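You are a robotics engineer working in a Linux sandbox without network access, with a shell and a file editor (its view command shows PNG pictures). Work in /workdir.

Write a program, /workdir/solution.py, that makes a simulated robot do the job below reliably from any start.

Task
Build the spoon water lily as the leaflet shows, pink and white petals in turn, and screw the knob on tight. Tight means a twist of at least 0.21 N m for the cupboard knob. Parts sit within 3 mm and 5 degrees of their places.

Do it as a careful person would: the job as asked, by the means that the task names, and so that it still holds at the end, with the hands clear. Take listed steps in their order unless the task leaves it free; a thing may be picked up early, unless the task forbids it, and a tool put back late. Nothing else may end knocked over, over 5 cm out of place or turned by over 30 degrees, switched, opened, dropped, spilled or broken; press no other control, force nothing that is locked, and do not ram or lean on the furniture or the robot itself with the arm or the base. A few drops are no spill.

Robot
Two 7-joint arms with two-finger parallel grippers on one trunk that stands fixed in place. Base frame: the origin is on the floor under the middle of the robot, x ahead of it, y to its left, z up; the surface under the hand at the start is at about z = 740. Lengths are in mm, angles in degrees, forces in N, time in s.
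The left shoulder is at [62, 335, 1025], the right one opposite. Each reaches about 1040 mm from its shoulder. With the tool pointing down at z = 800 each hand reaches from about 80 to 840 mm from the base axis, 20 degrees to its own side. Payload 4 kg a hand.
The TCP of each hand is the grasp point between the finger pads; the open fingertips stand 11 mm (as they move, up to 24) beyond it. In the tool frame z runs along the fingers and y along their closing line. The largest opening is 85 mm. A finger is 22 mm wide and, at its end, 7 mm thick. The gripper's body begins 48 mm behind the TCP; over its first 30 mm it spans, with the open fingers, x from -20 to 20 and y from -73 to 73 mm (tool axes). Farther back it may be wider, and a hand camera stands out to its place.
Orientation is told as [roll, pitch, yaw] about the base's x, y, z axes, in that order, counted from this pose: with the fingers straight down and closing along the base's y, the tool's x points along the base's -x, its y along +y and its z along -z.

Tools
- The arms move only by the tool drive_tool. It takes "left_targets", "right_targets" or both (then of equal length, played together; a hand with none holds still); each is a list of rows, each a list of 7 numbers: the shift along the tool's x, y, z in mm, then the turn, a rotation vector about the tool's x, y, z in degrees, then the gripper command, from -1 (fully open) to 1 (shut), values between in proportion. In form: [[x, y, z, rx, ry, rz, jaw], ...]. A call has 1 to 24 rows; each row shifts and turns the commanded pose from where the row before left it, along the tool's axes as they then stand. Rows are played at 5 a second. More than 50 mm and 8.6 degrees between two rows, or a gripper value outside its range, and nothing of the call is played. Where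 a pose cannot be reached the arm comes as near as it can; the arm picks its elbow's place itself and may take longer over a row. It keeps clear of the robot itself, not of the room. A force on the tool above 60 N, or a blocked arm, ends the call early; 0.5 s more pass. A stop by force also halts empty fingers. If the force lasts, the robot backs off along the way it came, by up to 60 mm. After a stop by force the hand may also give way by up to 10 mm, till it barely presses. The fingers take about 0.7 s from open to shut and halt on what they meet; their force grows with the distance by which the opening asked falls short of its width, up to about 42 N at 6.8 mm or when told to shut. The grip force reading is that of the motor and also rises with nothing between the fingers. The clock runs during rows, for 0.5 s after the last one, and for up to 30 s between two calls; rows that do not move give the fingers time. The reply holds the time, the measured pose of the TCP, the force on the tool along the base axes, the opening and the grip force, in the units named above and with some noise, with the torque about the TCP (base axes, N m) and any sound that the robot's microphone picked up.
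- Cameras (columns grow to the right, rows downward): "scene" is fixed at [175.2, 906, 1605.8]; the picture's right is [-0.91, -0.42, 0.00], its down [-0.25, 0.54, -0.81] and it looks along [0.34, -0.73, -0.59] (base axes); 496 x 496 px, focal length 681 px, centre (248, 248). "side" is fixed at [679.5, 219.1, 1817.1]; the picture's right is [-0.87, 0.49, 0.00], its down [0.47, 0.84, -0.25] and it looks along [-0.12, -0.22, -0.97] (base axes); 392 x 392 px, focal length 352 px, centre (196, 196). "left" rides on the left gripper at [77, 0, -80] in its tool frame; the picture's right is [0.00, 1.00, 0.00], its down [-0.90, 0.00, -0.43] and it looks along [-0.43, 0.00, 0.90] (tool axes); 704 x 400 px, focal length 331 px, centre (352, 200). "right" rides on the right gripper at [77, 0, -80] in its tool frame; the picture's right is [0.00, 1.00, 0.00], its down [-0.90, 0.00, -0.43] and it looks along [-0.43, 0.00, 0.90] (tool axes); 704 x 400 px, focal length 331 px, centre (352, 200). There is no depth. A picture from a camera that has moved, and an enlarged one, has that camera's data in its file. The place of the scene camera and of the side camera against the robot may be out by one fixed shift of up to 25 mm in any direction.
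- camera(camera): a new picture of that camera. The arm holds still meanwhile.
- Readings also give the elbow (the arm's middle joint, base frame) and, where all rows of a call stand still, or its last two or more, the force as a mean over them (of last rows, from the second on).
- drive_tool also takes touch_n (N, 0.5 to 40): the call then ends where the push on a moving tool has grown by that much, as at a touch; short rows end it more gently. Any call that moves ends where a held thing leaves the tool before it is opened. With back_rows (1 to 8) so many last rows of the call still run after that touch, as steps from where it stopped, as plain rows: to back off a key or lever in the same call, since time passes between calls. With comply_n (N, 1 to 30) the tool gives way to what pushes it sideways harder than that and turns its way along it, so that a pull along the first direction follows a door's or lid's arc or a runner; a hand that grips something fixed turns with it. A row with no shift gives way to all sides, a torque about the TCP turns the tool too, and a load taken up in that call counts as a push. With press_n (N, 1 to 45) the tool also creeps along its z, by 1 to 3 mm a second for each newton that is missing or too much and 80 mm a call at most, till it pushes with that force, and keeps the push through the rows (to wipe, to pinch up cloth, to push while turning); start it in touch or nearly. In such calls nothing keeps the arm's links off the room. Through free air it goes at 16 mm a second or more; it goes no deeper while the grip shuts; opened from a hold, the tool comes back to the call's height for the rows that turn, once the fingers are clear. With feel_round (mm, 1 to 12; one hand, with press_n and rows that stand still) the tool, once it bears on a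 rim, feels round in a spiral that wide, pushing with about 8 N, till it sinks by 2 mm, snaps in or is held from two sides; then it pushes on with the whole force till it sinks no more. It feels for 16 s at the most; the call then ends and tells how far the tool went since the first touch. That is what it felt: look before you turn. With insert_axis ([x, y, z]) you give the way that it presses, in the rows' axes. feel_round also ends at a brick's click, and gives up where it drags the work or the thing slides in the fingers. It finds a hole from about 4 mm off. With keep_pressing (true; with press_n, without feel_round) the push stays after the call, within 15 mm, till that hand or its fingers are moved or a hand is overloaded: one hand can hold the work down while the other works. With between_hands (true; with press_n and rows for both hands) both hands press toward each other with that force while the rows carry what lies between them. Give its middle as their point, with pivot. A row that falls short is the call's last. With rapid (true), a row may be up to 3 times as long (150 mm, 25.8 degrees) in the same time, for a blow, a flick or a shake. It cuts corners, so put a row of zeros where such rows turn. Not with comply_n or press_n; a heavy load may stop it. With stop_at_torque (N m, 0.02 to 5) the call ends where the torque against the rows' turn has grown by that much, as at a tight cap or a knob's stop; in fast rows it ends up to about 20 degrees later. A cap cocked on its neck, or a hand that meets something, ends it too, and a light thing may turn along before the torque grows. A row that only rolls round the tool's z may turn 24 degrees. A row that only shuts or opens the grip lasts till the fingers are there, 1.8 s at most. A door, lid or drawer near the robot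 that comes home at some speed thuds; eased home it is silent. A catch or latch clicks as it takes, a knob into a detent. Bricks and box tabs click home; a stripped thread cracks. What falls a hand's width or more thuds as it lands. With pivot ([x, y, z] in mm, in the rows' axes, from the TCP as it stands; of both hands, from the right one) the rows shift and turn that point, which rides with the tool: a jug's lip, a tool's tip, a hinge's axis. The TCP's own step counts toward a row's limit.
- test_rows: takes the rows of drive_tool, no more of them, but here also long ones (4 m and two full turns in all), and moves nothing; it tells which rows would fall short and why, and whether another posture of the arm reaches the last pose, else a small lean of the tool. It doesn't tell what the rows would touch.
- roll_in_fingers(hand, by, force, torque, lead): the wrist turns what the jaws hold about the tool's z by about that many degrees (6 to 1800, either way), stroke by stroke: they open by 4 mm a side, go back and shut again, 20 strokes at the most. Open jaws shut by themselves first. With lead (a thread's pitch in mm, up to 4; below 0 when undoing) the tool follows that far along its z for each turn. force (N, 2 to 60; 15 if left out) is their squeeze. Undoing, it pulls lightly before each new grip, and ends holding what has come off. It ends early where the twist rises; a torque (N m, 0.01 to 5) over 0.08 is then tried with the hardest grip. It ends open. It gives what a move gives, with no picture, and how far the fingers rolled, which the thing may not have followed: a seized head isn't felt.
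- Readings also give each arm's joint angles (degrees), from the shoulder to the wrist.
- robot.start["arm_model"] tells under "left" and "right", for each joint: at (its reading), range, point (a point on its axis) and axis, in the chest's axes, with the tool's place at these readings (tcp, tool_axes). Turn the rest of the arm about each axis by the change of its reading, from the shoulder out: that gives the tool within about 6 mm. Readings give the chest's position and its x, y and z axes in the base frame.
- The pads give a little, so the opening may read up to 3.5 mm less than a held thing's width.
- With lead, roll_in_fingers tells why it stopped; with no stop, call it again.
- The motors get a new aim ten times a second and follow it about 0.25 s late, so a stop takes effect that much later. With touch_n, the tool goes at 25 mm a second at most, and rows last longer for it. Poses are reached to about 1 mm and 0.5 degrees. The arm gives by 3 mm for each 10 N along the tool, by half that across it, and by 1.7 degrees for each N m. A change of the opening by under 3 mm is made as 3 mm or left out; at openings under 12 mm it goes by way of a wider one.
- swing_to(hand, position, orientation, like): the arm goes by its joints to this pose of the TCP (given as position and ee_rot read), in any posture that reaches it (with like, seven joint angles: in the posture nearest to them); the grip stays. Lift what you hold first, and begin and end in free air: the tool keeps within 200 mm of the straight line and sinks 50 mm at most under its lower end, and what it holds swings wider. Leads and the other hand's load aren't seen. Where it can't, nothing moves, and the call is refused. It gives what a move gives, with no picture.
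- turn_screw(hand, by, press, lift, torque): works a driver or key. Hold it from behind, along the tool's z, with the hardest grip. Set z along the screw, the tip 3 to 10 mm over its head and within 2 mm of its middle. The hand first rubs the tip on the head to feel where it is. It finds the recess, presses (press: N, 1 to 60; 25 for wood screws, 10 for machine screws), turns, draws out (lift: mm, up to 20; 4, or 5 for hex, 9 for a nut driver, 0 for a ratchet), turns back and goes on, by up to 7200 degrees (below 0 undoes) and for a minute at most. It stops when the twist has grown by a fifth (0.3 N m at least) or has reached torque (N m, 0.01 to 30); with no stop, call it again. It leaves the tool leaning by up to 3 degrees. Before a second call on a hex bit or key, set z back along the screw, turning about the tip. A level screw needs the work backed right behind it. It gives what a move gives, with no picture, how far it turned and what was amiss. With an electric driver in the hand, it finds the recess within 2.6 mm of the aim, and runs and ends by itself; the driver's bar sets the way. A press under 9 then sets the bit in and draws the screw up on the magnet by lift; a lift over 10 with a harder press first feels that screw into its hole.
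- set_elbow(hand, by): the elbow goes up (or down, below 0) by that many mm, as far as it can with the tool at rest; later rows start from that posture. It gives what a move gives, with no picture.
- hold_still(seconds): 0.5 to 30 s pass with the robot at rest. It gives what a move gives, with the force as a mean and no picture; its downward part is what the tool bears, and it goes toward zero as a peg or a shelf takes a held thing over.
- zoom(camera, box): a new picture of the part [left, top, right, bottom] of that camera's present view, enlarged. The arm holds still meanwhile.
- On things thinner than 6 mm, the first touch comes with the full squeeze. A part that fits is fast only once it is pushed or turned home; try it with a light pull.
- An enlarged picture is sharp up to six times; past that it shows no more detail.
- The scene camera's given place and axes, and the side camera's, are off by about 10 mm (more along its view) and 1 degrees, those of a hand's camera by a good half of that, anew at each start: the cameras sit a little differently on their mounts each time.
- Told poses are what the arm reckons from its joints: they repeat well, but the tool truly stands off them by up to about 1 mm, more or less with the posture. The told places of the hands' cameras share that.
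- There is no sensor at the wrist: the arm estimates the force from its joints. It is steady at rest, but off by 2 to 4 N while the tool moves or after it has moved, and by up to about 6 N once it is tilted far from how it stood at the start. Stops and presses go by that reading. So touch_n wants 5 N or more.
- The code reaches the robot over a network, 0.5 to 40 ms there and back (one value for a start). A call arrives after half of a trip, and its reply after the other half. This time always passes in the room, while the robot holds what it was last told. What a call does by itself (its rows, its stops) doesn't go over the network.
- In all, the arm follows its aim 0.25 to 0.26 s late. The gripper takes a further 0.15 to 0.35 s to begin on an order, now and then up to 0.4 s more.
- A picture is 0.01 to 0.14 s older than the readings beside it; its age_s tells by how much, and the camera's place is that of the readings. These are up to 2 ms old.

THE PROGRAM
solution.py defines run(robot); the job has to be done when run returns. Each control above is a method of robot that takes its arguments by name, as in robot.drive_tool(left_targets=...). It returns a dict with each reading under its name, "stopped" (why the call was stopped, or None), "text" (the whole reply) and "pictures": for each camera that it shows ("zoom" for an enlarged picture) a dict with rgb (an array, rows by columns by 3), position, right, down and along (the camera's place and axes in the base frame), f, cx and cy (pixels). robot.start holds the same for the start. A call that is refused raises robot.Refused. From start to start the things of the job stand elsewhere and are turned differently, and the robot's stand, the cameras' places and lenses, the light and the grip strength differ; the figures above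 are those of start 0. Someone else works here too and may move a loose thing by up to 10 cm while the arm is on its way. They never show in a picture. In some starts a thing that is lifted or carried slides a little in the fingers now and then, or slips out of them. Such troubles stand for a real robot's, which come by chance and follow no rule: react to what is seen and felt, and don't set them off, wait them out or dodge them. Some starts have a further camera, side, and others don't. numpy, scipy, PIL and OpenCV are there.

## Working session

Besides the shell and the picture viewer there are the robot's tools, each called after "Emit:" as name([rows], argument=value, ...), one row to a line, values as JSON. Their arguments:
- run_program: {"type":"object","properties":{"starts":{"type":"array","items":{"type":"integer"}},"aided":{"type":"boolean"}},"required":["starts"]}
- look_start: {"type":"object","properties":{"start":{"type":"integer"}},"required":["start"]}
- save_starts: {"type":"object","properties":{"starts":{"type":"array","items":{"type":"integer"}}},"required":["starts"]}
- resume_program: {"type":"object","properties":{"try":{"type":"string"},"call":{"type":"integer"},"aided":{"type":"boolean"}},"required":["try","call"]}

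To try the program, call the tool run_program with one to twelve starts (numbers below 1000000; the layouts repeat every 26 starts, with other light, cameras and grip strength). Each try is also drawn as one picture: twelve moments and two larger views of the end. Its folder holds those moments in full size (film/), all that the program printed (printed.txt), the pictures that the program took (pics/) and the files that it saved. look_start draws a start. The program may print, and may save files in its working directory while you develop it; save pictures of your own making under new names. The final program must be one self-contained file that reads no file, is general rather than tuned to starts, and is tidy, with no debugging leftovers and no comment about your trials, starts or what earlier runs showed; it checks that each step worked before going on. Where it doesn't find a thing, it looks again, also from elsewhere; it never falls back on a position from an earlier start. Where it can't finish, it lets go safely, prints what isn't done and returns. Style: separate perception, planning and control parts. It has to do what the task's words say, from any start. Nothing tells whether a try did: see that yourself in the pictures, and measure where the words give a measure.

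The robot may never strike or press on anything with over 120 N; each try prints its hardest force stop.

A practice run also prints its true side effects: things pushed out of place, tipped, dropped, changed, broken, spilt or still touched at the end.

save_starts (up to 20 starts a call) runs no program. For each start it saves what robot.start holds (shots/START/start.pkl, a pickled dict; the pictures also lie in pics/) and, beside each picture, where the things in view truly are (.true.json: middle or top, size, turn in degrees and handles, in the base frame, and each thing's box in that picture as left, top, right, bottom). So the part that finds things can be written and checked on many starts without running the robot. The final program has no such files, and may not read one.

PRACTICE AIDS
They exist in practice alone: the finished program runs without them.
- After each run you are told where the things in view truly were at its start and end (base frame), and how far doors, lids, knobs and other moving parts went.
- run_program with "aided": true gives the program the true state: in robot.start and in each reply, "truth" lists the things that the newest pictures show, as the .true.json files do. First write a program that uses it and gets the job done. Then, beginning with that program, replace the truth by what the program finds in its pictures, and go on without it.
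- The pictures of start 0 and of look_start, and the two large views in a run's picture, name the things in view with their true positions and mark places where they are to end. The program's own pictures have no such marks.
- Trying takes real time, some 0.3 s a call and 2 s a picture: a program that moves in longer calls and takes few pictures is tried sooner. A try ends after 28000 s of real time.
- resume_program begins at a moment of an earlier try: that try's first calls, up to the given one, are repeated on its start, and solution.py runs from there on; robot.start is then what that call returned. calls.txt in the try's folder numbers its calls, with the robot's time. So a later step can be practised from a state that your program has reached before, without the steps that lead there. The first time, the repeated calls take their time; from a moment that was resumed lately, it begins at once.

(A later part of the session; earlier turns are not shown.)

View /workdir/v/kk.jpg

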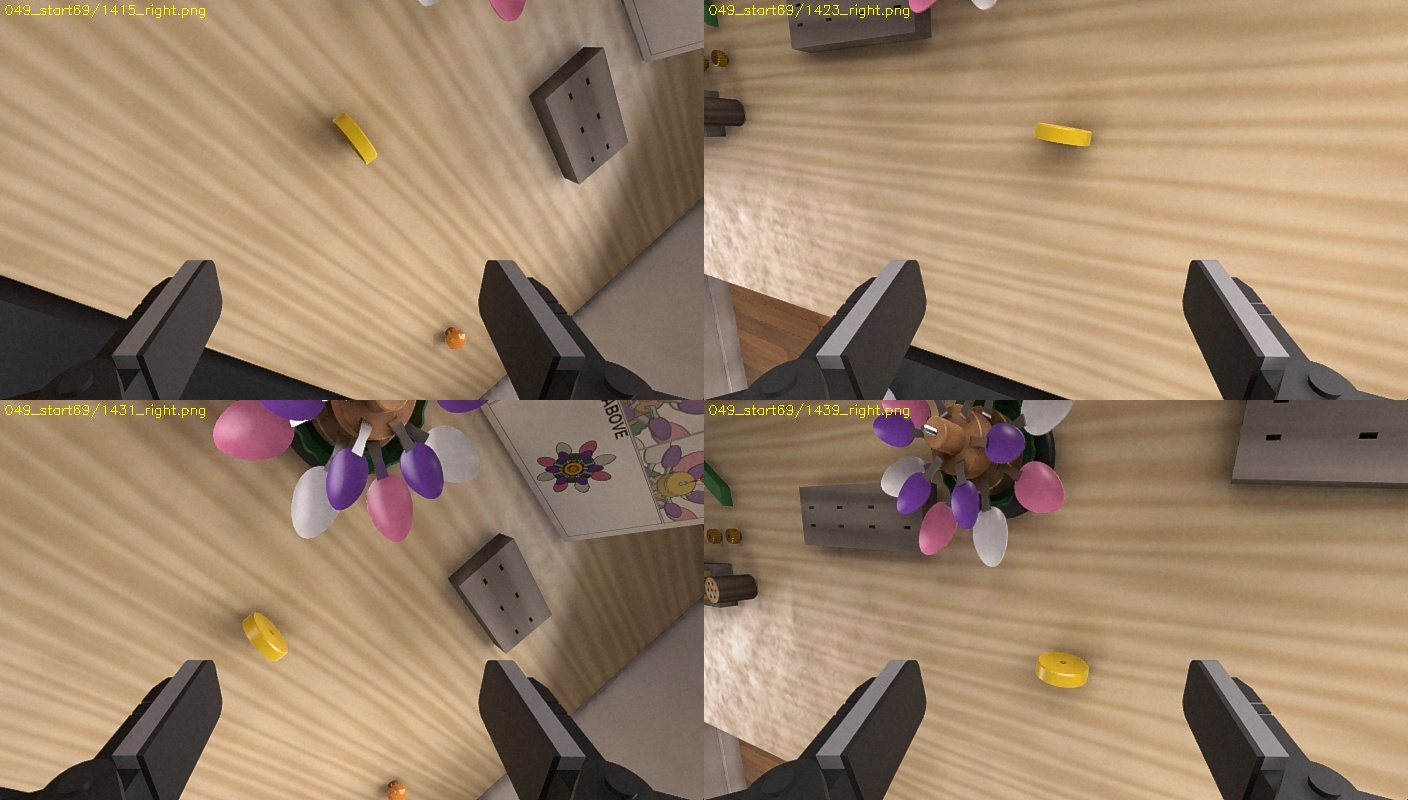

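```bash
cd /workdir; ls; wc -l src/*.py; cat src/a_geometry.py src/b_models.py
```

```text
build.py
c4.py
c5.py
c6.py
c7.py
c8.py
c9.py
cal1.py
cal2.py
cal3.py
col1.py
dev.py
e1.py
e2.py
e3.py
e4.py
e5.py
e6.py
e7.py
e8.py
ed.py
ex1.py
ex10.py
ex11.py
ex12.py
ex13.py
ex14.py
ex15.py
ex16.py
ex17.py
ex18.py
ex19.py
ex2.py
ex20.py
ex3.py
ex4.py
ex5.py
ex5lib.py
ex6.py
ex7.py
ex8.py
ex9.py
exb.py
exlib.py
grip1.py
hm.py
hooks.py
lg.py
log.txt
m1.py
m2.py
m3.py
m4.py
m5.py
m6.py
mont.py
p0.py
p1.py
p2.py
p3.py
pics
q1.py
q2.py
q3.py
q4.py
runs
s1.py
s2.py
s3.py
s4.py
s5.py
s6.py
s7.py
s8.py
s9.py
shape1.py
shape2.py
shape3.py
shape4.py
shots
showlog.py
sk.py
solution.py
src
src_043
st.py
start0
sv.py
t1.py
t2.py
tb.py
truth.py
u1.py
u10.py
u11.py
u2.py
u3.py
u4.py
u5.py
u6.py
u7.py
u8.py
u9.py
v
w1.py
w2.py
w3.py
w4.py
w5.py
w6.py
w7.py
wm.py
x1.py
y1.py
y2.py
y3.py
y4.py
y5.py
   191 src/a_geometry.py
   150 src/b_models.py
   233 src/c_fit.py
   344 src/d_find.py
    99 src/d_world.py
    92 src/e_arm.py
   594 src/f_plan.py
    80 src/f_route.py
   159 src/g_hand.py
   469 src/h_skills.py
   125 src/i_job.py
  2536 total
import collections
import contextlib
import functools
import itertools
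from dataclasses import dataclass, field, replace

import cv2
import numpy as np
from scipy.optimize import least_squares, linear_sum_assignment
from scipy.spatial import ConvexHull
from scipy.spatial.transform import Rotation

# ======================================================================================
# Geometry: poses are 4 x 4 matrices, lengths are in mm, angles in degrees
# ======================================================================================

X, Y, Z = np.eye(3)
TOOL_DOWN = np.diag([-1.0, 1.0, -1.0, 1.0])


def unit(v):
    return v / np.maximum(np.linalg.norm(v, axis=-1, keepdims=True), 1e-9)


def frame(rotation=np.eye(3), origin=(0, 0, 0)):
    pose = np.eye(4)
    pose[:3, :3], pose[:3, 3] = rotation, origin
    return pose


def shift(*xyz):
    return frame(origin=np.ravel(xyz))


def turn(axis, angle=1.0):
    """Turn about an axis by an angle, or by a rotation vector alone."""
    return frame(Rotation.from_rotvec(np.asarray(axis, float) * angle, degrees=True).as_matrix())


def raised(pose, height):
    return shift(0, 0, height) @ pose


def inverse(pose):
    return frame(pose[:3, :3].T, -pose[:3, :3].T @ pose[:3, 3])


def place(pose, points):
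    return np.asarray(points, float) @ pose[:3, :3].T + pose[:3, 3]


def rotation_vector(pose):
    return Rotation.from_matrix(pose[:3, :3]).as_rotvec(degrees=True)


def angle_between(a, b):
    return float(np.degrees(np.arccos(np.clip(unit(a) @ unit(b), -1, 1))))


def heading(v):
    return float(np.degrees(np.arctan2(v[1], v[0])))


def wrap(angle, period=360.0):
    return (angle + period / 2) % period - period / 2


def tilt_of(pose):
    return angle_between(pose[:3, 2], Z)


def blend(a, b, share):
    """The pose that share of the way from a to b."""
    pose = a @ turn(rotation_vector(inverse(a) @ b), share)
    pose[:3, 3] = a[:3, 3] + share * (b[:3, 3] - a[:3, 3])
    return pose


def pose_from_reading(position, angles):
    return frame(Rotation.from_euler("xyz", angles, degrees=True).as_matrix(), position) @ TOOL_DOWN


def reading_from_pose(pose):
    angles = Rotation.from_matrix((pose @ TOOL_DOWN)[:3, :3]).as_euler("xyz", degrees=True)
    return pose[:3, 3].tolist(), angles.tolist()


def ring(radius, z, count=32):
    angles = np.linspace(0, 2 * np.pi, count, endpoint=False)
    return np.c_[radius * np.cos(angles), radius * np.sin(angles), np.full(count, float(z))]


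def corners(xs, ys, zs):
    return np.array(list(itertools.product(xs, ys, zs)), float)


def along_segments(starts, ends, spacing):
    """Evenly spread points on segments, and for each the number of its segment."""
    lengths = np.linalg.norm(ends - starts, axis=1)
    reach = np.r_[0, np.cumsum(lengths)]
    at = np.arange(spacing / 2, reach[-1], spacing)
    index = np.searchsorted(reach, at) - 1
    share = (at - reach[index]) / lengths[index]
    return starts[index] + share[:, None] * (ends - starts)[index], index


class Convex:
    """A convex piece of a solid. Its tag tells what its edges look like; None hides them."""

    def __init__(self, points, tag=None, crease=50.0):
        hull = ConvexHull(points)
        self.tag = tag
        self.points = hull.points[hull.vertices]
        self.planes = np.unique(hull.equations.round(5), axis=0)
        self.middle = (self.points.min(0) + self.points.max(0)) / 2
        self.radius = np.linalg.norm(self.points - self.middle, axis=1).max()
        face, corner = np.nonzero(hull.neighbors > np.arange(len(hull.neighbors))[:, None])
        sides = np.stack([hull.equations[face], hull.equations[hull.neighbors[face, corner]]], 1)
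        bend = np.einsum("ij,ij->i", sides[:, 0, :3], sides[:, 1, :3])
        real = bend < 0.99999
        self.starts = hull.points[hull.simplices[face, (corner + 1) % 3]][real]
        self.ends = hull.points[hull.simplices[face, (corner + 2) % 3]][real]
        self.sides, self.sharp = sides[real], bend[real] < np.cos(np.radians(crease))

    def edges_seen_from(self, eye):
        """Masks of the outline's edges and of the sharp edges that face the eye."""
        facing = self.sides[..., :3] @ eye + self.sides[..., 3] > 0
        return facing[:, 0] != facing[:, 1], facing.all(1) & self.sharp

    def hides(self, points, eye, grow=0.0):
        """Whether the line of sight from each point to the eye passes through this piece."""
        at_point = points @ self.planes[:, :3].T + self.planes[:, 3] - grow
        at_eye = self.planes[:, :3] @ eye + self.planes[:, 3] - grow
        with np.errstate(divide="ignore", invalid="ignore"):
            share = at_point / (at_point - at_eye)
        enters = np.where(at_point > 0, np.where(at_eye > 0, 2.0, share), 0.0).max(1)
        leaves = np.where((at_point <= 0) & (at_eye > 0), share, 1.0).min(1)
        return enters < leaves

    def distance(self, points):
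        """A lower bound of each point's distance from the piece; below 0 inside it."""
        return (points @ self.planes[:, :3].T + self.planes[:, 3]).max(-1)


@dataclass
class Mark:
    """A closed line on a flat face, running anticlockwise about the face's normal."""
    line: np.ndarray
    tag: str = "hole"
    normal: np.ndarray = field(default_factory=lambda: Z)


class Solid:
    """A rigid thing: convex pieces and the marks on them."""

    def __init__(self, pieces, marks=()):
        self.pieces, self.marks = list(pieces), list(marks)
        self.points = np.vstack([piece.points for piece in self.pieces])
        self.middle = (self.points.min(0) + self.points.max(0)) / 2
        self.radius = np.linalg.norm(self.points - self.middle, axis=1).max()

    def hides(self, points, eye, grow=0.0):
        return np.any([piece.hides(points, eye, grow) for piece in self.pieces], axis=0)

    def distance(self, points):
        return np.min([piece.distance(points) for piece in self.pieces], axis=0)

    def visible_edges(self, eye, spacing):
        """Points on the edges that the eye sees: place, direction, outward side and tag."""
        groups = []
        for piece in self.pieces:
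            if piece.tag:
                for chosen, tag in zip(piece.edges_seen_from(eye), (piece.tag, "crease")):
                    if chosen.any():
                        outward = piece.sides[chosen, :, :3].sum(1)
                        groups.append((piece.starts[chosen], piece.ends[chosen], outward, tag, piece))
        for mark in self.marks:
            if unit(eye - mark.line[0]) @ mark.normal > 0.15:
                ends = np.roll(mark.line, -1, axis=0)
                groups.append((mark.line, ends, np.cross(ends - mark.line, mark.normal), mark.tag, None))
        found = [(np.zeros((0, 3)),) * 3 + (np.zeros(0, str),)]
        for starts, ends, outward, tag, owner in groups:
            points, index = along_segments(starts, ends, spacing * (0.6 if owner is None else 1.0))
            seen = np.ones(len(points), bool)
            for piece in self.pieces:
                if piece is not owner and len(self.pieces) > 1:
                    seen &= ~piece.hides(points, eye, -0.05 if owner is None else 0.05)
            index = index[seen]
            found.append((points[seen], unit(ends - starts)[index], unit(outward)[index],
                          np.full(len(index), tag)))
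        return tuple(np.concatenate(column) for column in zip(*found))


# ======================================================================================
# Shapes of the parts and of the hand
# ======================================================================================

def lathe(profile, tag=None, count=32, crease=170.0):
    return Convex(np.vstack([ring(radius, z, count) for radius, z in profile]), tag, crease)


def slot_mark(pose, width):
    """The mouth of a slot whose long side runs along the y axis of the pose."""
    return Mark(place(pose, np.array([[-1, -1, 0], [1, -1, 0], [1, 1, 0], [-1, 1, 0]]) * [1.8, width / 2, 0]))


def underside_mark(radius, z, tag="hole"):
    return Mark(ring(radius, z)[::-1], tag, -Z)


class Hub(Solid):
    """A wooden disc with a ring of slots and a boss. The origin is in its bottom face."""

    FACE = 20.0

    def __init__(self, radius, boss, height, slots, slot_radius, slot_width):
        self.height, self.boss = height, boss
        self.slots = [turn(Z, 360 / slots * k) @ shift(slot_radius, 0, self.FACE) for k in range(slots)]
        super().__init__(
            [lathe([(radius - 1, 0), (radius, 1), (radius, self.FACE - 1), (radius - 1, self.FACE)], "wood"),
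             lathe([(boss, 1), (boss, height - 1), (boss - 1, height)], "wood")],
            [slot_mark(slot, slot_width) for slot in self.slots] + [Mark(ring(3.5, height, 24)),
                                                                     underside_mark(3.5, 0)])


class Spoon(Solid):
    """A spoon as it stands in a slot: the origin is the tang's tip, z runs up the tang and
    the bowl lies toward +x."""

    RISE, THICK = 13.5, 2.8

    def __init__(self, colour, width, bend, stem, waist, bowl):
        (waist_at, waist_width), (bowl_at, length, breadth, depth, proud) = waist, bowl
        self.colour, self.width, self.bend, self.bowl_size = colour, width, bend, (length, breadth)
        self.stem = shift(0, 0, bend) @ turn(Y, -self.RISE)
        self.bowl = self.stem @ shift(bowl_at + length / 2, 0, proud)
        wide, thick = [-width / 2, width / 2], [-self.THICK / 2, self.THICK / 2]
        narrow = [-waist_width / 2, waist_width / 2]
        tang = np.vstack([corners([-0.5, 0.5], [1.6 - width / 2, width / 2 - 1.6], [0]),
                          corners(thick, wide, [2.7, bend - 1.0]),
                          place(self.stem, corners([0.8, 1.4], wide, thick[1:]))])
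        root = np.vstack([corners([1.1], wide, thick), corners([waist_at + 0.2], narrow, thick)])
        neck = np.vstack([corners([stem], wide, thick), corners([waist_at - 0.2], narrow, thick)])
        egg = ring(1, 0, 28)
        egg[:, 1] *= 1 - 0.15 * egg[:, 0]
        egg *= [length / 2, breadth / 2, 0]
        shell = [egg] + [egg * share - [0, 0, 1.5 + depth * (1 - share ** 2)] for share in (1, 0.75, 0.4)]
        super().__init__([Convex(tang, "steel"), Convex(place(self.stem, root), "steel"),
                          Convex(place(self.stem, neck), "steel"),
                          Convex(place(self.bowl, np.vstack(shell)), colour)])


def rack_solid(length, columns, pitch, slot_width):
    places = [shift(x, (k - (columns - 1) / 2) * pitch, RACK_HEIGHT) for k in range(columns) for x in (-12, 12)]
    block = corners([-40, 40], [-length / 2, length / 2], [0, RACK_HEIGHT])
    return Solid([Convex(block, "grey")], [slot_mark(pose, slot_width) for pose in places])


def tin_solid():
    """A fluted wall round a floor with a hole."""
    rim = ring(1, TIN_HEIGHT, 160)
    rim[:, :2] *= 56.0 + 1.1 * np.cos(np.linspace(0, 40 * np.pi, 160, endpoint=False))[:, None]
    stave = [(r, side * r * 0.268, z) for r, z in ((42, 0), (43, 0), (52, 15.3), (53, 15.3)) for side in (-1, 1)]
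    wall = [Convex(place(turn(Z, angle), stave)) for angle in range(0, 360, 30)]
    marks = [Mark(rim, "green"), Mark(ring(43.2, TIN_FLOOR, 48), "plain"), Mark(ring(3.5, TIN_FLOOR, 24), "plain")]
    return Solid(wall + [lathe([(43, 0), (43, TIN_FLOOR - 0.2)], count=12)], marks)


def knob_solid():
    """Eight lobes on a short foot."""
    profile = [(7.6, 6), (16.1, 11.8), (16.2, 19.5), (11.6, 24.8), (2, KNOB_HEIGHT)]
    bar = np.vstack([ring(radius, z, 24) * [1, 0.62, 1] for radius, z in profile])
    return Solid([Convex(place(turn(Z, angle), bar), "orange", 170) for angle in np.arange(22.5, 180, 45)]
                 + [lathe([(9, 0), (9, 1.6), (6.5, 6.5)], "orange")])


def leaflet_solid():
    """A leaning board on a prop. The origin is under the middle of its lower edge."""
    board = place(shift(0, 0, 9) @ turn(Y, 31), corners([0, 2], [-210, 210], [0, 297]))
    prop = np.vstack([board + [3, 0, -2], corners([5, 190], [-210, 210], [0, 7])]) * [1, 0.995, 1]
    return Solid([Convex(board, "paper", 170), Convex(prop)])


TABLE = 740.0
ROOM = np.array([[100.0, -900.0], [1100.0, 900.0]])
ROD_TOP, STAND_SEAT, RACK_HEIGHT = 111.0, 22.0, 22.5
TIN_FLOOR, TIN_HEIGHT, DISC_HEIGHT, KNOB_HEIGHT = 2.0, 16.0, 12.3, 26.0

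SOUP_SPOON = dict(width=10.0, bend=20.0, stem=28.6, waist=(15.5, 7.1), bowl=(25.5, 55.8, 37.6, 7.5, 1.0))
SHAPES = {
    "stand": Solid([lathe([(59.7, 0), (59.7, 10.5), (56.4, 13)], "black", 48), lathe([(25, 2), (25, STAND_SEAT)]),
                    lathe([(3, 5), (3, ROD_TOP - 1.2), (1.8, ROD_TOP)], "steel", 12)]),
    "tin": tin_solid(),
    "large hub": Hub(38.0, 15.0, 32.0, 8, 30.0, 11.0),
    "small hub": Hub(28.0, 12.0, 43.0, 6, 20.0, 9.0),
    "disc": Solid([lathe([(26, 0), (26, DISC_HEIGHT - 1.1), (24.9, DISC_HEIGHT)], "yellow", 48)],
                  [Mark(ring(3.5, DISC_HEIGHT, 24), "plain"), underside_mark(3.5, DISC_HEIGHT - 1.6, "plain"),
                   underside_mark(24.5, 0)]),
    "knob": knob_solid(),
    "pink spoon": Spoon("pink", **SOUP_SPOON),
    "white spoon": Spoon("white", **SOUP_SPOON),
    "teaspoon": Spoon("purple", 8.0, 19.3, 20.9, (11.8, 5.6), (18.0, 41.5, 27.9, 5.3, 0.7)),
    "long rack": rack_solid(230, 4, 60, 11),
    "short rack": rack_solid(146, 3, 52, 9),
    "leaflet": leaflet_solid(),
    "finished lily": Solid([lathe([(112, 0), (112, 70), (26, 130)])]),
}

CAMERA_MOUNT = shift(77, 0, -80) @ turn(Y, -25.4) @ turn(Z, 90)
WIDEST = 85.0


def fingertip(opening):
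    """How far the fingertips stand beyond the TCP; they swing forward as they close."""
    return float(np.sqrt(57.5 ** 2 - (opening / 2 - 5.6) ** 2) - 33.0)


def prism(half_depth, outline):
    return np.array([(x, y, z) for x in (-half_depth, half_depth) for y, z in outline], float)


@functools.cache
def fingers_solid(opening):
    inner, tip = opening / 2, fingertip(opening)
    swing = opening / WIDEST
    one_side = [corners([-11, 11], [inner, inner + 7], [tip - 38, tip]),
                prism(8, [(inner + 6, tip - 7), (inner + 10, tip - 7), (inner + 13, tip - 15),
                          (inner + 13, tip - 40), (inner + 6, tip - 40)]),
                prism(15, [(inner + 1, tip - 38), (inner + 14, tip - 36), (inner + 33, tip - 41),
                           (65 + 5 * swing, -58 - 25 * swing), (58 + 5 * swing, -72 - 21 * swing), (30, -88)]),
                prism(20, [(inner + 2, tip - 50), (inner + 13, tip - 44), (20, -84), (7, -78)])]
    return Solid([Convex(points * [1, side, 1]) for points in one_side for side in (-1, 1)])


HAND_BODY = Solid([
    Convex(prism(15, [(-17, -48), (17, -48), (-42, -80), (42, -80), (-36, -97), (36, -97)])),
    lathe([(40, -96), (40, -260)], count=12), lathe([(45, -250), (62, -290), (62, -330), (45, -360)], count=12),
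    Convex(corners([-56, -30], [-17, 17], [-119, -78])),
    Convex(place(CAMERA_MOUNT, corners([-20, 20], [-15, 15], [-29, -3]))),
    Convex(np.vstack([corners([35], [-8, 8], [-125, -113]), corners([72], [-8, 8], [-109, -97])])),
    Convex(corners([30, 81], [-46, 46], [-161, -135]))])
```

```bash
cd /workdir; cat src/c_fit.py src/d_find.py
```

```text
# ======================================================================================
# Perception: pictures, and solids fitted to their edges
# ======================================================================================

TONES = np.array([[1 / 3, 1, 0.5], [1 / 3, -1, 0.5], [1 / 3, 0, -1]], np.float32)  # light, red, yellow


class View:
    """A picture of a hand camera, with the tool's pose and the fingers that stand before the lens."""

    def __init__(self, picture, tool, mount, fingers=None):
        self.rgb = picture["rgb"]
        self.focal = float(picture["f"])
        self.centre = np.array([picture["cx"], picture["cy"]]) - 0.5
        self.size = np.array(self.rgb.shape[1::-1])
        self.tool, self.mount = tool, mount
        self.smooth = cv2.GaussianBlur(self.rgb.astype(np.float32), (0, 0), 0.9) + 12.0
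        self.fingers = fingers

    @property
    def camera(self):
        return self.tool @ self.mount

    @property
    def eye(self):
        return self.camera[:3, 3]

    def project(self, points):
        local = place(inverse(self.camera), points)
        return local[..., :2] / np.maximum(local[..., 2:], 1.0) * self.focal + self.centre

    def rays(self, pixels):
        flat = (np.asarray(pixels, float) - self.centre) / self.focal
        return np.concatenate([flat, np.ones_like(flat[..., :1])], -1) @ self.camera[:3, :3].T

    def at_height(self, pixels, z):
        rays = self.rays(pixels)
        return self.eye + rays * (z - self.eye[2]) / np.minimum(rays[..., 2:], -1e-3)

    def scale_at(self, point):
        """Pixels per mm."""
        return self.focal / max((point - self.eye) @ self.camera[:3, 2], 1.0)

    def frames(self, points):
        pixels = self.project(points)
        return ((pixels > 3) & (pixels < self.size - 4)).all(-1)

    def free_of_fingers(self):
        mask = np.ones(self.rgb.shape[:2], np.uint8)
        for piece in self.fingers.pieces:
            grown = piece.points + 2 * np.sign(piece.points - piece.middle)
            pixels = np.clip(self.project(place(self.tool, grown)), -1e5, 1e5).astype(np.int32)
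            cv2.fillConvexPoly(mask, cv2.convexHull(pixels), 0)
        return mask

    def overlooks(self, points):
        """A quick test whether points far below the fingers are in the picture."""
        columns, rows = np.moveaxis(np.clip(self.project(points), 0, self.size - 1).astype(int), -1, 0)
        return self.frames(points) & (self.free_of_fingers[rows, columns] > 0)

    def shows(self, points, others=(), grow=1.0):
        """Whether each point is in the picture, with neither the fingers nor others before it."""
        seen = self.frames(points)
        for solid, pose in [*([(self.fingers, self.tool)] if self.fingers else []), *others]:
            back = inverse(pose)
            if seen.any():
                seen[seen] = ~solid.hides(place(back, points[seen]), place(back, self.eye), grow)
        return seen

    def sample(self, pixels):
        pixels = pixels.astype(np.float32)
        return cv2.remap(self.smooth, pixels[..., 0], pixels[..., 1], cv2.INTER_LINEAR,
                         borderMode=cv2.BORDER_REPLICATE)

    def tones(self, points):
        """Light, red and yellow at rows and columns of points."""
        return np.log(self.sample(self.project(points))) @ TONES

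    def shows_wood(self, points):
        """Whether rows and columns of points have the table's colour, or what glare leaves of it."""
        light, red, yellow = (self.tones(points) - self.table_tones).transpose(2, 0, 1)
        r, g, b = self.sample(self.project(points)).transpose(2, 0, 1)
        return (((np.abs(red) < 0.1) & (-0.12 < yellow) & (yellow < 0.22) & (light > -1.2))
                | ((r > 260) & (g > 235) & (0.7 * g < b) & (b < 0.96 * g)))

    def table_tones(self):
        """The wooden table is the largest of the yellowish areas."""
        tones = np.log(self.smooth[::8, ::8]).reshape(-1, 3) @ TONES
        order = np.argsort(tones[:, 2])
        return np.median(tones[order[int(0.55 * len(order)):int(0.9 * len(order))]], axis=0)


def sharpened(picture, tiles):
    """One large picture from enlargements of the parts of a picture, lit as that picture is."""
    side = round(len(tiles) ** 0.5)
    rough = cv2.resize(picture["rgb"], None, fx=side, fy=side).astype(np.float32)
    parts = [part for row in np.vsplit(rough, side) for part in np.hsplit(row, side)]
    for part, tile in zip(parts, tiles):
        fine = tile["rgb"].astype(np.float32)
        part[:] = fine * (cv2.GaussianBlur(part, (0, 0), 8) + 1) / (cv2.GaussianBlur(fine, (0, 0), 8) + 1)
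    return {"rgb": np.clip(rough, 0, 255).astype(np.uint8), **{key: picture[key] * side for key in ("f", "cx", "cy")}}


def edge_strength(tags, slopes):
    """How much a change of (brightness, redness, yellowness), going outward, suits each tag."""
    light, red, yellow = slopes.transpose(2, 0, 1)
    plain = np.sqrt(light ** 2 + 2 * red ** 2 + 2 * yellow ** 2)
    suited = {
        "hole": 0.6 * light,
        "pink": 0.7 * yellow - 1.3 * red,
        "purple": 0.8 * yellow - 0.4 * red,
        "white": np.maximum(1.6 * yellow - 0.5 * light, -light),
        "green": red,
        "orange": -0.8 * red - 0.6 * yellow,
        "yellow": -yellow,
        "wood": np.maximum(-2.5 * red - 1.5 * yellow, 0.5 * plain),
        "black": 0.5 * light + yellow,
    }
    strength = plain
    for tag in set(tags) & set(suited):
        strength = np.where((tags == tag)[:, None], np.maximum(suited[tag], 0), strength)
    return strength


class Edges:
    """A solid's visible edge points in one view, and the picture's edges found across each."""

    CHOICES = 4

    def __init__(self, view, solid, pose, reach, others=(), spacing=1.5):
        local, direction, outward, tags = solid.visible_edges(place(inverse(pose), view.eye), spacing)
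        seen = view.shows(place(pose, local), others)
        self.view, self.local, self.tags = view, local[seen], tags[seen]
        self.scale = view.scale_at(place(pose, solid.middle))
        self.pixels = view.project(place(pose, self.local))
        run = view.project(place(pose, self.local + 0.1 * direction[seen])) - self.pixels
        self.normals = unit(run[:, ::-1] * [1, -1])
        out = view.project(place(pose, self.local + 0.1 * outward[seen])) - self.pixels
        self.normals *= np.where((out * self.normals).sum(1) < 0, -1, 1)[:, None]
        self.offsets = self.weights = np.zeros((0, self.CHOICES))
        if len(self.local):
            self.search(int(np.clip(reach * self.scale, 4, 70)))

    def search(self, reach):
        steps = np.arange(-reach - 2, reach + 3)
        lines = self.pixels[:, None] + steps[None, :, None] * self.normals[:, None]
        beside = self.normals[:, None, ::-1] * [1, -1]
        profile = sum(self.view.sample(lines + k * beside) for k in (-1.5, 0, 1.5)) / 3
        level = cv2.blur(profile, (13, 1), borderType=cv2.BORDER_REPLICATE)[:, 1:-1]
        strength = edge_strength(self.tags, (profile[:, 2:] - profile[:, :-2]) / (2 * level) @ TONES)
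        before, here, after = strength[:, :-2], strength[:, 1:-1], strength[:, 2:]
        peaks = np.where((here > before) & (here >= after), here, 0)
        exact = steps[2:-2] + 0.5 * (before - after) / np.minimum(before - 2 * here + after, -1e-9)
        best = np.argsort(-peaks, axis=1)[:, :self.CHOICES]
        power = np.take_along_axis(peaks, best, 1) ** 2
        self.offsets = np.where(power > 0, np.take_along_axis(exact, best, 1), 0) / self.scale
        self.weights = power / (power + 0.03 ** 2) * np.sqrt(power / (power.max(1, keepdims=True) + 1e-9))

    def travel(self, pose):
        """How far each point has moved across its edge, in mm, if the solid has this pose."""
        return ((self.view.project(place(pose, self.local)) - self.pixels) * self.normals).sum(1) / self.scale

    def pull(self, travel, blur):
        """For each point the gap to the edge that it most likely belongs to, and the trust in it."""
        gaps = self.offsets - travel[:, None]
        odds = self.weights * np.exp(-0.5 * (gaps / max(blur, 0.7 / self.scale)) ** 2)
        total = odds.sum(1)
        return (odds * gaps).sum(1) / (total + 1e-9), total / (total + 0.15)


@dataclass
class Fit:
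    pose: np.ndarray
    score: float                # share of the visible edge points that lie on an edge
    count: int
    shares: dict                # that share for each tag


def nudged(pose, pivot, step):
    """The pose shifted by step[:3] and turned by step[3:] about a point of it, in its own axes."""
    return pose @ shift(pivot + step[:3]) @ turn(step[3:]) @ shift(-pivot)


def fit_solid(solid, pose, views, slack, blurs=(3.0, 1.5, 0.7, 0.3), others=(), spacing=1.5):
    """Moves a solid onto the edges in the views. Slack is the doubt about the first pose:
    three shifts and three turns in the solid's own axes."""
    step, probes = np.zeros(6), np.eye(6) * 0.01
    stiffness = np.diag(1 / np.square(slack))
    for blur in blurs:
        now = nudged(pose, solid.middle, step)
        edges = [Edges(view, solid, now, 3 * blur + 0.5, others, spacing) for view in views]
        slopes = np.vstack([np.stack([e.travel(nudged(pose, solid.middle, step + probe)) / 0.01
                                      for probe in probes], 1) for e in edges])
        for _ in range(5):
            now = nudged(pose, solid.middle, step)
            gaps, trust = np.hstack([e.pull(e.travel(now), blur) for e in edges])
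            weighted = slopes.T * trust / (2 * blur) ** 2
            step = step + np.linalg.solve(weighted @ slopes + stiffness, weighted @ gaps - stiffness @ step)
    pose = nudged(pose, solid.middle, step)
    trust = np.hstack([e.pull(e.travel(pose), blurs[-1])[1] for e in edges])
    tags = np.hstack([e.tags for e in edges])
    shares = {tag: float(trust[tags == tag].mean()) for tag in set(tags)}
    return Fit(pose, float(trust.sum() / (len(trust) + 5)), len(trust), shares)


def best_fit(solid, poses, views, slack, blurs=(3.0, 1.5, 0.7, 0.3), others=(), finalists=3, doubt=lambda pose: 0):
    """The best fit from many first guesses: all are tried roughly, the best few finely."""
    def merit(fit):
        return fit.score - doubt(fit.pose)

    spacing = max(solid.radius / 25, 1.0)
    rough = [fit_solid(solid, pose, views, slack, blurs[:2], others, 2 * spacing) for pose in poses]
    return max((fit_solid(solid, fit.pose, views, slack, blurs[1:], others, spacing)
                for fit in sorted(rough, key=merit)[-finalists:]), key=merit)


def fit_mount(marks):
    """Where the camera truly sits on the hand, and the largest miss of that fit. Each mark is a pose
    of the tool, and where one and the same point then lay in the camera's frame."""
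    def mount(x):
        return CAMERA_MOUNT @ shift(x[:3]) @ turn(x[3:6])

    def misses(x):
        gaps = [(place(inverse(tool @ mount(x)), x[6:]) - seen, unit(seen)) for tool, seen in marks]
        return np.concatenate([gap - 0.8 * (gap @ depth) * depth for gap, depth in gaps])

    first = np.r_[np.zeros(6), place(marks[0][0] @ CAMERA_MOUNT, marks[0][1])]
    best = least_squares(lambda x: np.r_[misses(x) / 0.2, x[:6] / [4, 4, 8, 0.6, 0.6, 0.6]], first).x
    return mount(best), np.abs(misses(best)).max()


# ======================================================================================
# Perception: finding the things on the table
# ======================================================================================

@dataclass
class Looks:
    """How a kind of thing shows from above and how it may lie."""
    count: int
    contrast: tuple             # the mix of light, red and yellow in which it stands out
    outline: tuple              # length and breadth
    red: tuple                  # its tones against the table's: least and most
    yellow: tuple
    turns: tuple = (0,)         # the turns against its outline that are worth a try
    rests: tuple = ((0, 0),)    # pitch, and height over the table
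    hues: tuple = (-180, 180)   # the angle from red toward yellow
    topples: tuple = ()         # the pitches at which it may lie after a fall


FOUND, SURE = 0.5, 0.77         # the least score of a fit that counts as a find, and as beyond doubt
SPOON_WAYS = (0, -20, 20, 180, 160, 200), ((25, 0), (5, 15), (193.5, 0))
LOOKS = {
    "stand": Looks(1, (-0.5, 0, -1), (119, 119), (-0.35, 0.1), (-0.7, -0.08)),
    "long rack": Looks(1, (-0.2, 0, -1), (80, 230), (-0.3, 0.1), (-0.6, -0.05), (0, -4, 4)),
    "short rack": Looks(1, (-0.2, 0, -1), (80, 146), (-0.3, 0.1), (-0.6, -0.05), (0, -4, 4)),
    "tin": Looks(1, (0, -1, 0), (112, 112), (-2.0, -0.25), (-0.6, 0.4), (0, 6, 12)),
    "large hub": Looks(1, (0, 2.5, 1.5), (76, 76), (0.03, 0.45), (-0.1, 0.5), (0, 11, 22, 34), topples=(152, 180)),
    "small hub": Looks(1, (0, 2.5, 1.5), (56, 56), (0.03, 0.45), (-0.1, 0.5), (0, 15, 30, 45), topples=(125, 180)),
    "disc": Looks(1, (0, 0, 1), (52, 52), (-0.2, 0.25), (0.05, 3.0), hues=(69, 135), topples=(180,)),
    "knob": Looks(1, (0, 0.8, 0.6), (32, 32), (0.1, 1.5), (0.1, 3.0), (0, 15, 30), topples=(59, 90, 180)),
    "pink spoon": Looks(4, (0, 1.3, -0.7), (55, 38), (0.12, 1.0), (-0.6, -0.05), *SPOON_WAYS),
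    "white spoon": Looks(4, (0.5, 0, -1.6), (55, 38), (-0.25, 0.06), (-0.6, -0.05), *SPOON_WAYS),
    "teaspoon": Looks(6, (0, 0.4, -0.8), (41, 28), (0.0, 0.9), (-1.8, -0.35), *SPOON_WAYS),
}


@dataclass(eq=False)
class Thing:
    kind: str
    pose: np.ndarray
    score: float = 0.0
    evidence: float = 0.0       # the score's excess, weighted by how much edge it rests on

    @property
    def solid(self):
        return SHAPES[self.kind]

    @property
    def points(self):
        return place(self.pose, self.solid.points)

    @property
    def middle(self):
        return place(self.pose, self.solid.middle)

    @property
    def centre(self):
        return place(self.pose, centre_of(self.kind))


def gap_between(thing, pose):
    """How far the points of a thing are, at the most, from where this pose puts them."""
    return np.linalg.norm(place(pose, thing.solid.points) - thing.points, axis=1).max()


class Grid:
    """Square cells over the table."""

    def __init__(self, low, high, cell):
        self.low, self.cell = np.array(low, float), cell
        self.shape = tuple(np.ceil((high - self.low) / cell).astype(int))

    def points(self, z):
        cells = np.indices(self.shape).transpose(1, 2, 0)
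        return np.dstack([self.low + (cells + 0.5) * self.cell, np.full(self.shape, z)])

    def cells(self, points):
        return np.clip(((points[..., :2] - self.low) / self.cell).astype(int), 0, np.array(self.shape) - 1)


class TopView:
    """The tones that some views show, redrawn as from straight above."""

    CELL = 2.0

    def __init__(self, views, z=TABLE + 12):
        rim = np.vstack([view.at_height(corners(*zip((0, 0), view.size), [0])[:, :2], z) for view in views])
        low, high = np.clip([rim.min(0)[:2], rim.max(0)[:2]], *ROOM)
        self.points = Grid(low, high + 4 * self.CELL, self.CELL).points(z)
        total, count = 0.0, 0
        for view in views:
            seen = view.overlooks(self.points)
            total, count = total + (view.tones(self.points) - view.table_tones) * seen[..., None], count + seen
        self.tones = (total / np.maximum(count, 1)[..., None]).astype(np.float32)
        self.seen = cv2.erode((count > 0).astype(np.uint8), np.ones((5, 5), np.uint8))

    def match(self, contrast, line, angles, blur):
        """The best places and turns for a line that has more of the contrast on its left."""
        blur /= self.CELL
        slopes = np.stack(np.gradient(cv2.GaussianBlur(self.tones @ np.float32(contrast), (0, 0), blur)))
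        slopes *= self.seen / np.sqrt((slopes ** 2).sum(0) + (0.035 / blur) ** 2)
        responses = []
        for angle in angles:
            turned = place(turn(Z, angle), line) / self.CELL
            spots, index = along_segments(turned[:-1], turned[1:], 0.5)
            inward = np.cross(Z, unit(np.diff(turned, axis=0)))[index] / len(index)
            reach = int(np.abs(spots).max()) + 2
            kernels = np.zeros((2 * reach + 1, 2 * reach + 1, 3), np.float32)
            np.add.at(kernels, tuple((spots[:, :2].round().astype(int) + reach).T), inward)
            responses.append(sum(cv2.filter2D(slopes[k], -1, kernels[..., k], borderType=cv2.BORDER_CONSTANT)
                                 for k in (0, 1)))
        best, which = np.max(responses, axis=0), np.argmax(responses, axis=0)
        peaks = np.argwhere((best == cv2.dilate(best, np.ones((21, 21), np.uint8))) & (best > 0.4))
        peaks = sorted(map(tuple, peaks), key=lambda cell: -best[cell])
        return [(self.points[cell], angles[which[cell]]) for cell in peaks]

    def spot(self, kind):
        looks = LOOKS[kind]
        if "rack" in kind:
            line, angles = corners([-1, 1], [-1, 1], [0])[[0, 2, 3, 1, 0]], range(0, 180, 5)
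        else:
            line, angles = ring(1, 0)[[*range(32), 0]], range(0, 180, 15 if "spoon" in kind else 180)
        return self.match(looks.contrast, line * [*looks.outline, 0] / 2, angles, min(looks.outline) / 18)


def hub_for(kind):
    return "small hub" if kind == "teaspoon" else "large hub"


def centre_of(kind):
    """The point of a thing that lies in the middle of its outline."""
    solid = SHAPES[kind]
    return solid.bowl[:3, 3] if isinstance(solid, Spoon) else solid.middle * [1, 1, 0] + 12 * Z


def resting_pose(kind, turned, height, view, point):
    """The pose of a thing so turned and so high over the table that the view shows it at that point."""
    pose = shift(0, 0, height - height_over_table(kind, turned)) @ turned
    centre = place(pose, centre_of(kind))
    return shift(view.at_height(view.project(point), centre[2]) - centre) @ pose


def lying_poses(kind, view, point, angle):
    """The usual ways in which a thing lies."""
    return [resting_pose(kind, turn(Z, angle + extra) @ turn(Y, pitch), height, view, point)
            for (pitch, height), extra in itertools.product(LOOKS[kind].rests, LOOKS[kind].turns)]


def toppled_poses(kind, view, point):
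    """The ways in which a round part may lie after a fall."""
    looks = LOOKS[kind]
    return [resting_pose(kind, turn(Z, angle) @ turn(Y, pitch), 0, view, point)
            for pitch in looks.topples for angle in (looks.turns if pitch == 180 else range(0, 360, 30))]


def tumbled_poses(spoon):
    """Poses of a spoon with its bowl where it seems to be, tipped every way."""
    return [shift(spoon.centre) @ turn(Z, heading(spoon.pose[:, 0]) + angle) @ turn(Y, pitch) @ turn(X, roll)
            @ inverse(spoon.solid.bowl) for angle in (0, 180) for pitch in (-25, 5, 35) for roll in range(0, 360, 45)]


def has_colour(kind, pose, view):
    looks = LOOKS[kind]
    inside = ring(1, 0, 16) * [*looks.outline, 0] * 0.3 + centre_of(kind)
    _, red, yellow = np.median(view.tones(place(pose, inside)[None])[0], axis=0) - view.table_tones
    return all(least < value < most for value, (least, most) in (
        (red, looks.red), (yellow, looks.yellow), (heading([red, yellow]), looks.hues)))


def as_obstacles(things):
    return [(thing.solid, thing.pose) for thing in things]


def height_over_table(kind, pose):
    return place(pose, SHAPES[kind].points)[:, 2].min() - TABLE


def settled(kind, pose):
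    """The pose of a lying thing, freed of what can only be an error of measurement."""
    if "spoon" not in kind and not 8 < tilt_of(pose) < 172:
        pose = shift(pose[:3, 3]) @ turn(Z, heading(pose[:, 0])) @ turn(X, 180 * (tilt_of(pose) > 90))
    return raised(pose, max(-height_over_table(kind, pose), 0))


def is_toppled(thing):
    return tilt_of(thing.pose) > (90 if "spoon" in thing.kind else 20)


def lying_slack(thing, doubt):
    """How far off a lying thing may be: spoons and toppled parts can lie askew, all else lies flat."""
    askew = "spoon" in thing.kind or is_toppled(thing)
    return doubt * np.array([1, 1, 1, 1.2, 1.5, 2] if askew else [2, 2, 0.4, 0.15, 0.15, 2])


def fit_lying(kind, guesses, views, blurs, others, former=None):
    """The likeliest way in which a loose thing lies: not in the table, rather upright than not,
    and rather as it was thought to lie."""
    def doubt(pose):
        return (0.005 * max(-3 - height_over_table(kind, pose), 0) + 0.04 * (tilt_of(pose) > 90)
                + (0.02 if former and gap_between(former, pose) > 8 else 0))

    blurs, slack = (SHAPES[kind].radius / 11, *blurs), lying_slack(Thing(kind, guesses[0]), 4)
    fit = best_fit(SHAPES[kind], guesses, views, slack, blurs, as_obstacles(others), doubt=doubt)
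    return Thing(kind, settled(kind, fit.pose), fit.score, (fit.score - FOUND) * fit.count)


def or_toppled(thing, seen_in, views, blurs, others):
    """A round part as it has been fitted, or toppled if that suits the views better."""
    guesses = toppled_poses(thing.kind, seen_in, thing.centre)
    other = fit_lying(thing.kind, guesses, views, blurs, others) if guesses else thing
    return other if other.score > 0.65 and other.evidence > 1.15 * thing.evidence else thing


def refit_lying(thing, seen_in, views, blurs, others):
    """The same for a thing that one view has shown at about its place."""
    guesses = lying_poses(thing.kind, seen_in, thing.centre, heading(thing.pose[:, 0]))
    seen = fit_lying(thing.kind, guesses + [thing.pose], views, blurs, others, thing if len(views) == 1 else None)
    if "spoon" in thing.kind and seen.score < SURE:
        other = fit_lying(thing.kind, tumbled_poses(seen), views, blurs, others)
        seen = other if other.score > seen.score + 0.05 else seen
    return or_toppled(seen, seen_in, views, blurs, others)


def stands_in_line(thing, point, view):
    back = inverse(thing.pose)
    return thing.solid.hides(place(back, [point - 30 * unit(view.eye - point)]), place(back, view.eye))[0]


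def sightings(view, kinds, known):
    """Loose things of these kinds in a view, other than the known things."""
    top, blurs, found = TopView([view]), (2, 1.2, 0.8, 0.5), []
    for kind in kinds:
        covers = [thing for thing in known if "rack" not in thing.kind or "rack" in kind]
        spots = ((point, angle) for point, angle in top.spot(kind)
                 if not any(stands_in_line(thing, point, view) for thing in covers))
        guesses = (lying_poses(kind, view, *spot) for spot in spots)
        likely = (poses for poses in guesses if has_colour(kind, poses[0], view))
        for poses in itertools.islice(likely, LOOKS[kind].count + 3):
            thing = fit_lying(kind, poses, [view], blurs, covers)
            found.append(thing if thing.score > SURE else or_toppled(thing, view, [view], blurs, covers))
    return [(thing, view) for thing in found if thing.score > FOUND]


def same_place(a, b):
    """Whether two sightings must be of one thing."""
    if ("rack" in a.kind) != ("rack" in b.kind):
        return False
    return np.linalg.norm((a.centre - b.centre)[:2]) < 0.35 * (LOOKS[a.kind].outline[1] + LOOKS[b.kind].outline[1])


def merged(found, views, known):
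    """The best sightings, as many of each kind as are still missing, fitted to all views at once."""
    chosen = []
    for thing, view in sorted(found, key=lambda sighting: -sighting[0].score):
        have = known + [other for other, _ in chosen]
        if (sum(other.kind == thing.kind for other in have) < LOOKS[thing.kind].count
                and not any(same_place(thing, other) for other, _ in chosen)):
            chosen.append((thing, view))
    return [refit_lying(thing, view, [view for view in views if view.frames(thing.points).any()], (2.5, 1.5, 1),
                        known + [other for other, _ in chosen if other is not thing]) for thing, view in chosen]


def find_leaflet(views):
    edge = np.array([[0.0, 210, 0], [0, -210, 0]])
    guesses = [shift(*point[:2], TABLE) @ turn(Z, angle) @ shift(0, aside, 0)
               for point, angle in TopView(views).match((0, 0, -1), edge, range(-40, 41, 2), 3)[:8]
               for aside in (-30, 0, 30)]
    fit = guesses and best_fit(SHAPES["leaflet"], guesses, views, [15, 30, 3, 0.5, 2, 4], (10, 5, 3, 2))
    return [Thing("leaflet", fit.pose, fit.score)] if fit and fit.score > FOUND else []


def largest_patch(mask):
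    _, labels, stats, _ = cv2.connectedComponentsWithStats(mask.astype(np.uint8))
    return labels == 1 + stats[1:, cv2.CC_STAT_AREA].argmax()


def opened(mask, size):
    return cv2.morphologyEx(mask.astype(np.uint8), cv2.MORPH_OPEN, np.ones((size, size), np.uint8)) > 0


class Ground:
    """The bare table, and how high walls and unknown things may stand on it."""

    TALLEST, WALL = 200, 1000
    FITTINGS = (90, 1380)       # how far they may stand out from a wall, and from what height on
    SURELY_FREE = (790, 510)    # the space ahead and to each side that the robot stands in

    def __init__(self):
        self.grid = Grid(*ROOM, 5.0)
        self.heights, self.edges, self.walls = np.zeros(self.grid.shape, np.float32), None, None

    def enclose(self, walls):
        self.walls = np.array(walls, float)
        self.heights[(self.grid.points(0)[..., :2] @ self.walls[:, :2].T + self.walls[:, 2] > 0).any(2)] = self.WALL

    def glance(self, views):
        """Till the table is measured, the arms keep to as much of its breadth as these views show."""
        (ahead, aside), points = self.SURELY_FREE, self.grid.points(TABLE)
        seen = points[opened(self.seen_bare(views, points), 9)][:, 1]
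        self.enclose([[1, 0, -ahead]] + [[0, side, -np.max(side * seen - 25, initial=aside)] for side in (-1, 1)])

    def measure(self, views, things):
        points = self.grid.points(TABLE)
        bare = largest_patch(opened(self.seen_bare(views, points), 3))
        self.edges = ConvexHull(points[bare][:, :2]).equations
        beyond = self.beyond_edges(points)
        doubtful = ~bare & (beyond.max(2) < -15)
        doubtful[doubtful] = np.any([view.shows(points[doubtful], as_obstacles(things), 8.0) for view in views], axis=0)
        unknown = opened(doubtful, 3)
        self.heights[:] = 0
        for height in range(10, self.TALLEST + 1, 10):
            self.heights[unknown] = height
            unknown &= ~self.seen_bare(views, points + height * Z)
        self.enclose(self.edges[self.edges[:, 2] < -450])

    def room_by_walls(self, points):
        """How far points are from the space along the walls in which hooks and rails may hang."""
        depth, lowest = self.FITTINGS
        aside = -(points[..., :2] @ self.walls[:, :2].T + self.walls[:, 2]).max(-1) - depth
        return np.hypot(np.maximum(aside, 0), np.maximum(lowest - points[..., 2], 0))

    def explain(self, thing):
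        """What stood unknown at the place of a newly found thing was that thing."""
        near = np.linalg.norm((self.grid.points(0) - thing.middle)[..., :2], axis=2) < thing.solid.radius + 25
        self.heights[near & (self.heights < self.WALL)] = 0

    def unknown_places(self):
        """The middles of the unknown things, the nearest to the robot first."""
        middles = cv2.connectedComponentsWithStats(((0 < self.heights) & (self.heights < self.WALL)).astype(np.uint8))[3]
        points = [np.r_[self.grid.low + (middle[::-1] + 0.5) * self.grid.cell, TABLE] for middle in middles[1:]]
        return sorted(points, key=np.linalg.norm)

    def beyond_edges(self, points):
        return points[..., :2] @ self.edges[:, :2].T + self.edges[:, 2]

    def inset(self, points):
        """How far points are from the table's nearest edge."""
        return -self.beyond_edges(points).max(-1)

    @staticmethod
    def seen_bare(views, points):
        """Whether in some view the line of sight through each point ends on the table."""
        return np.any([view.overlooks(points) & view.shows_wood(points) for view in views], axis=0)
```

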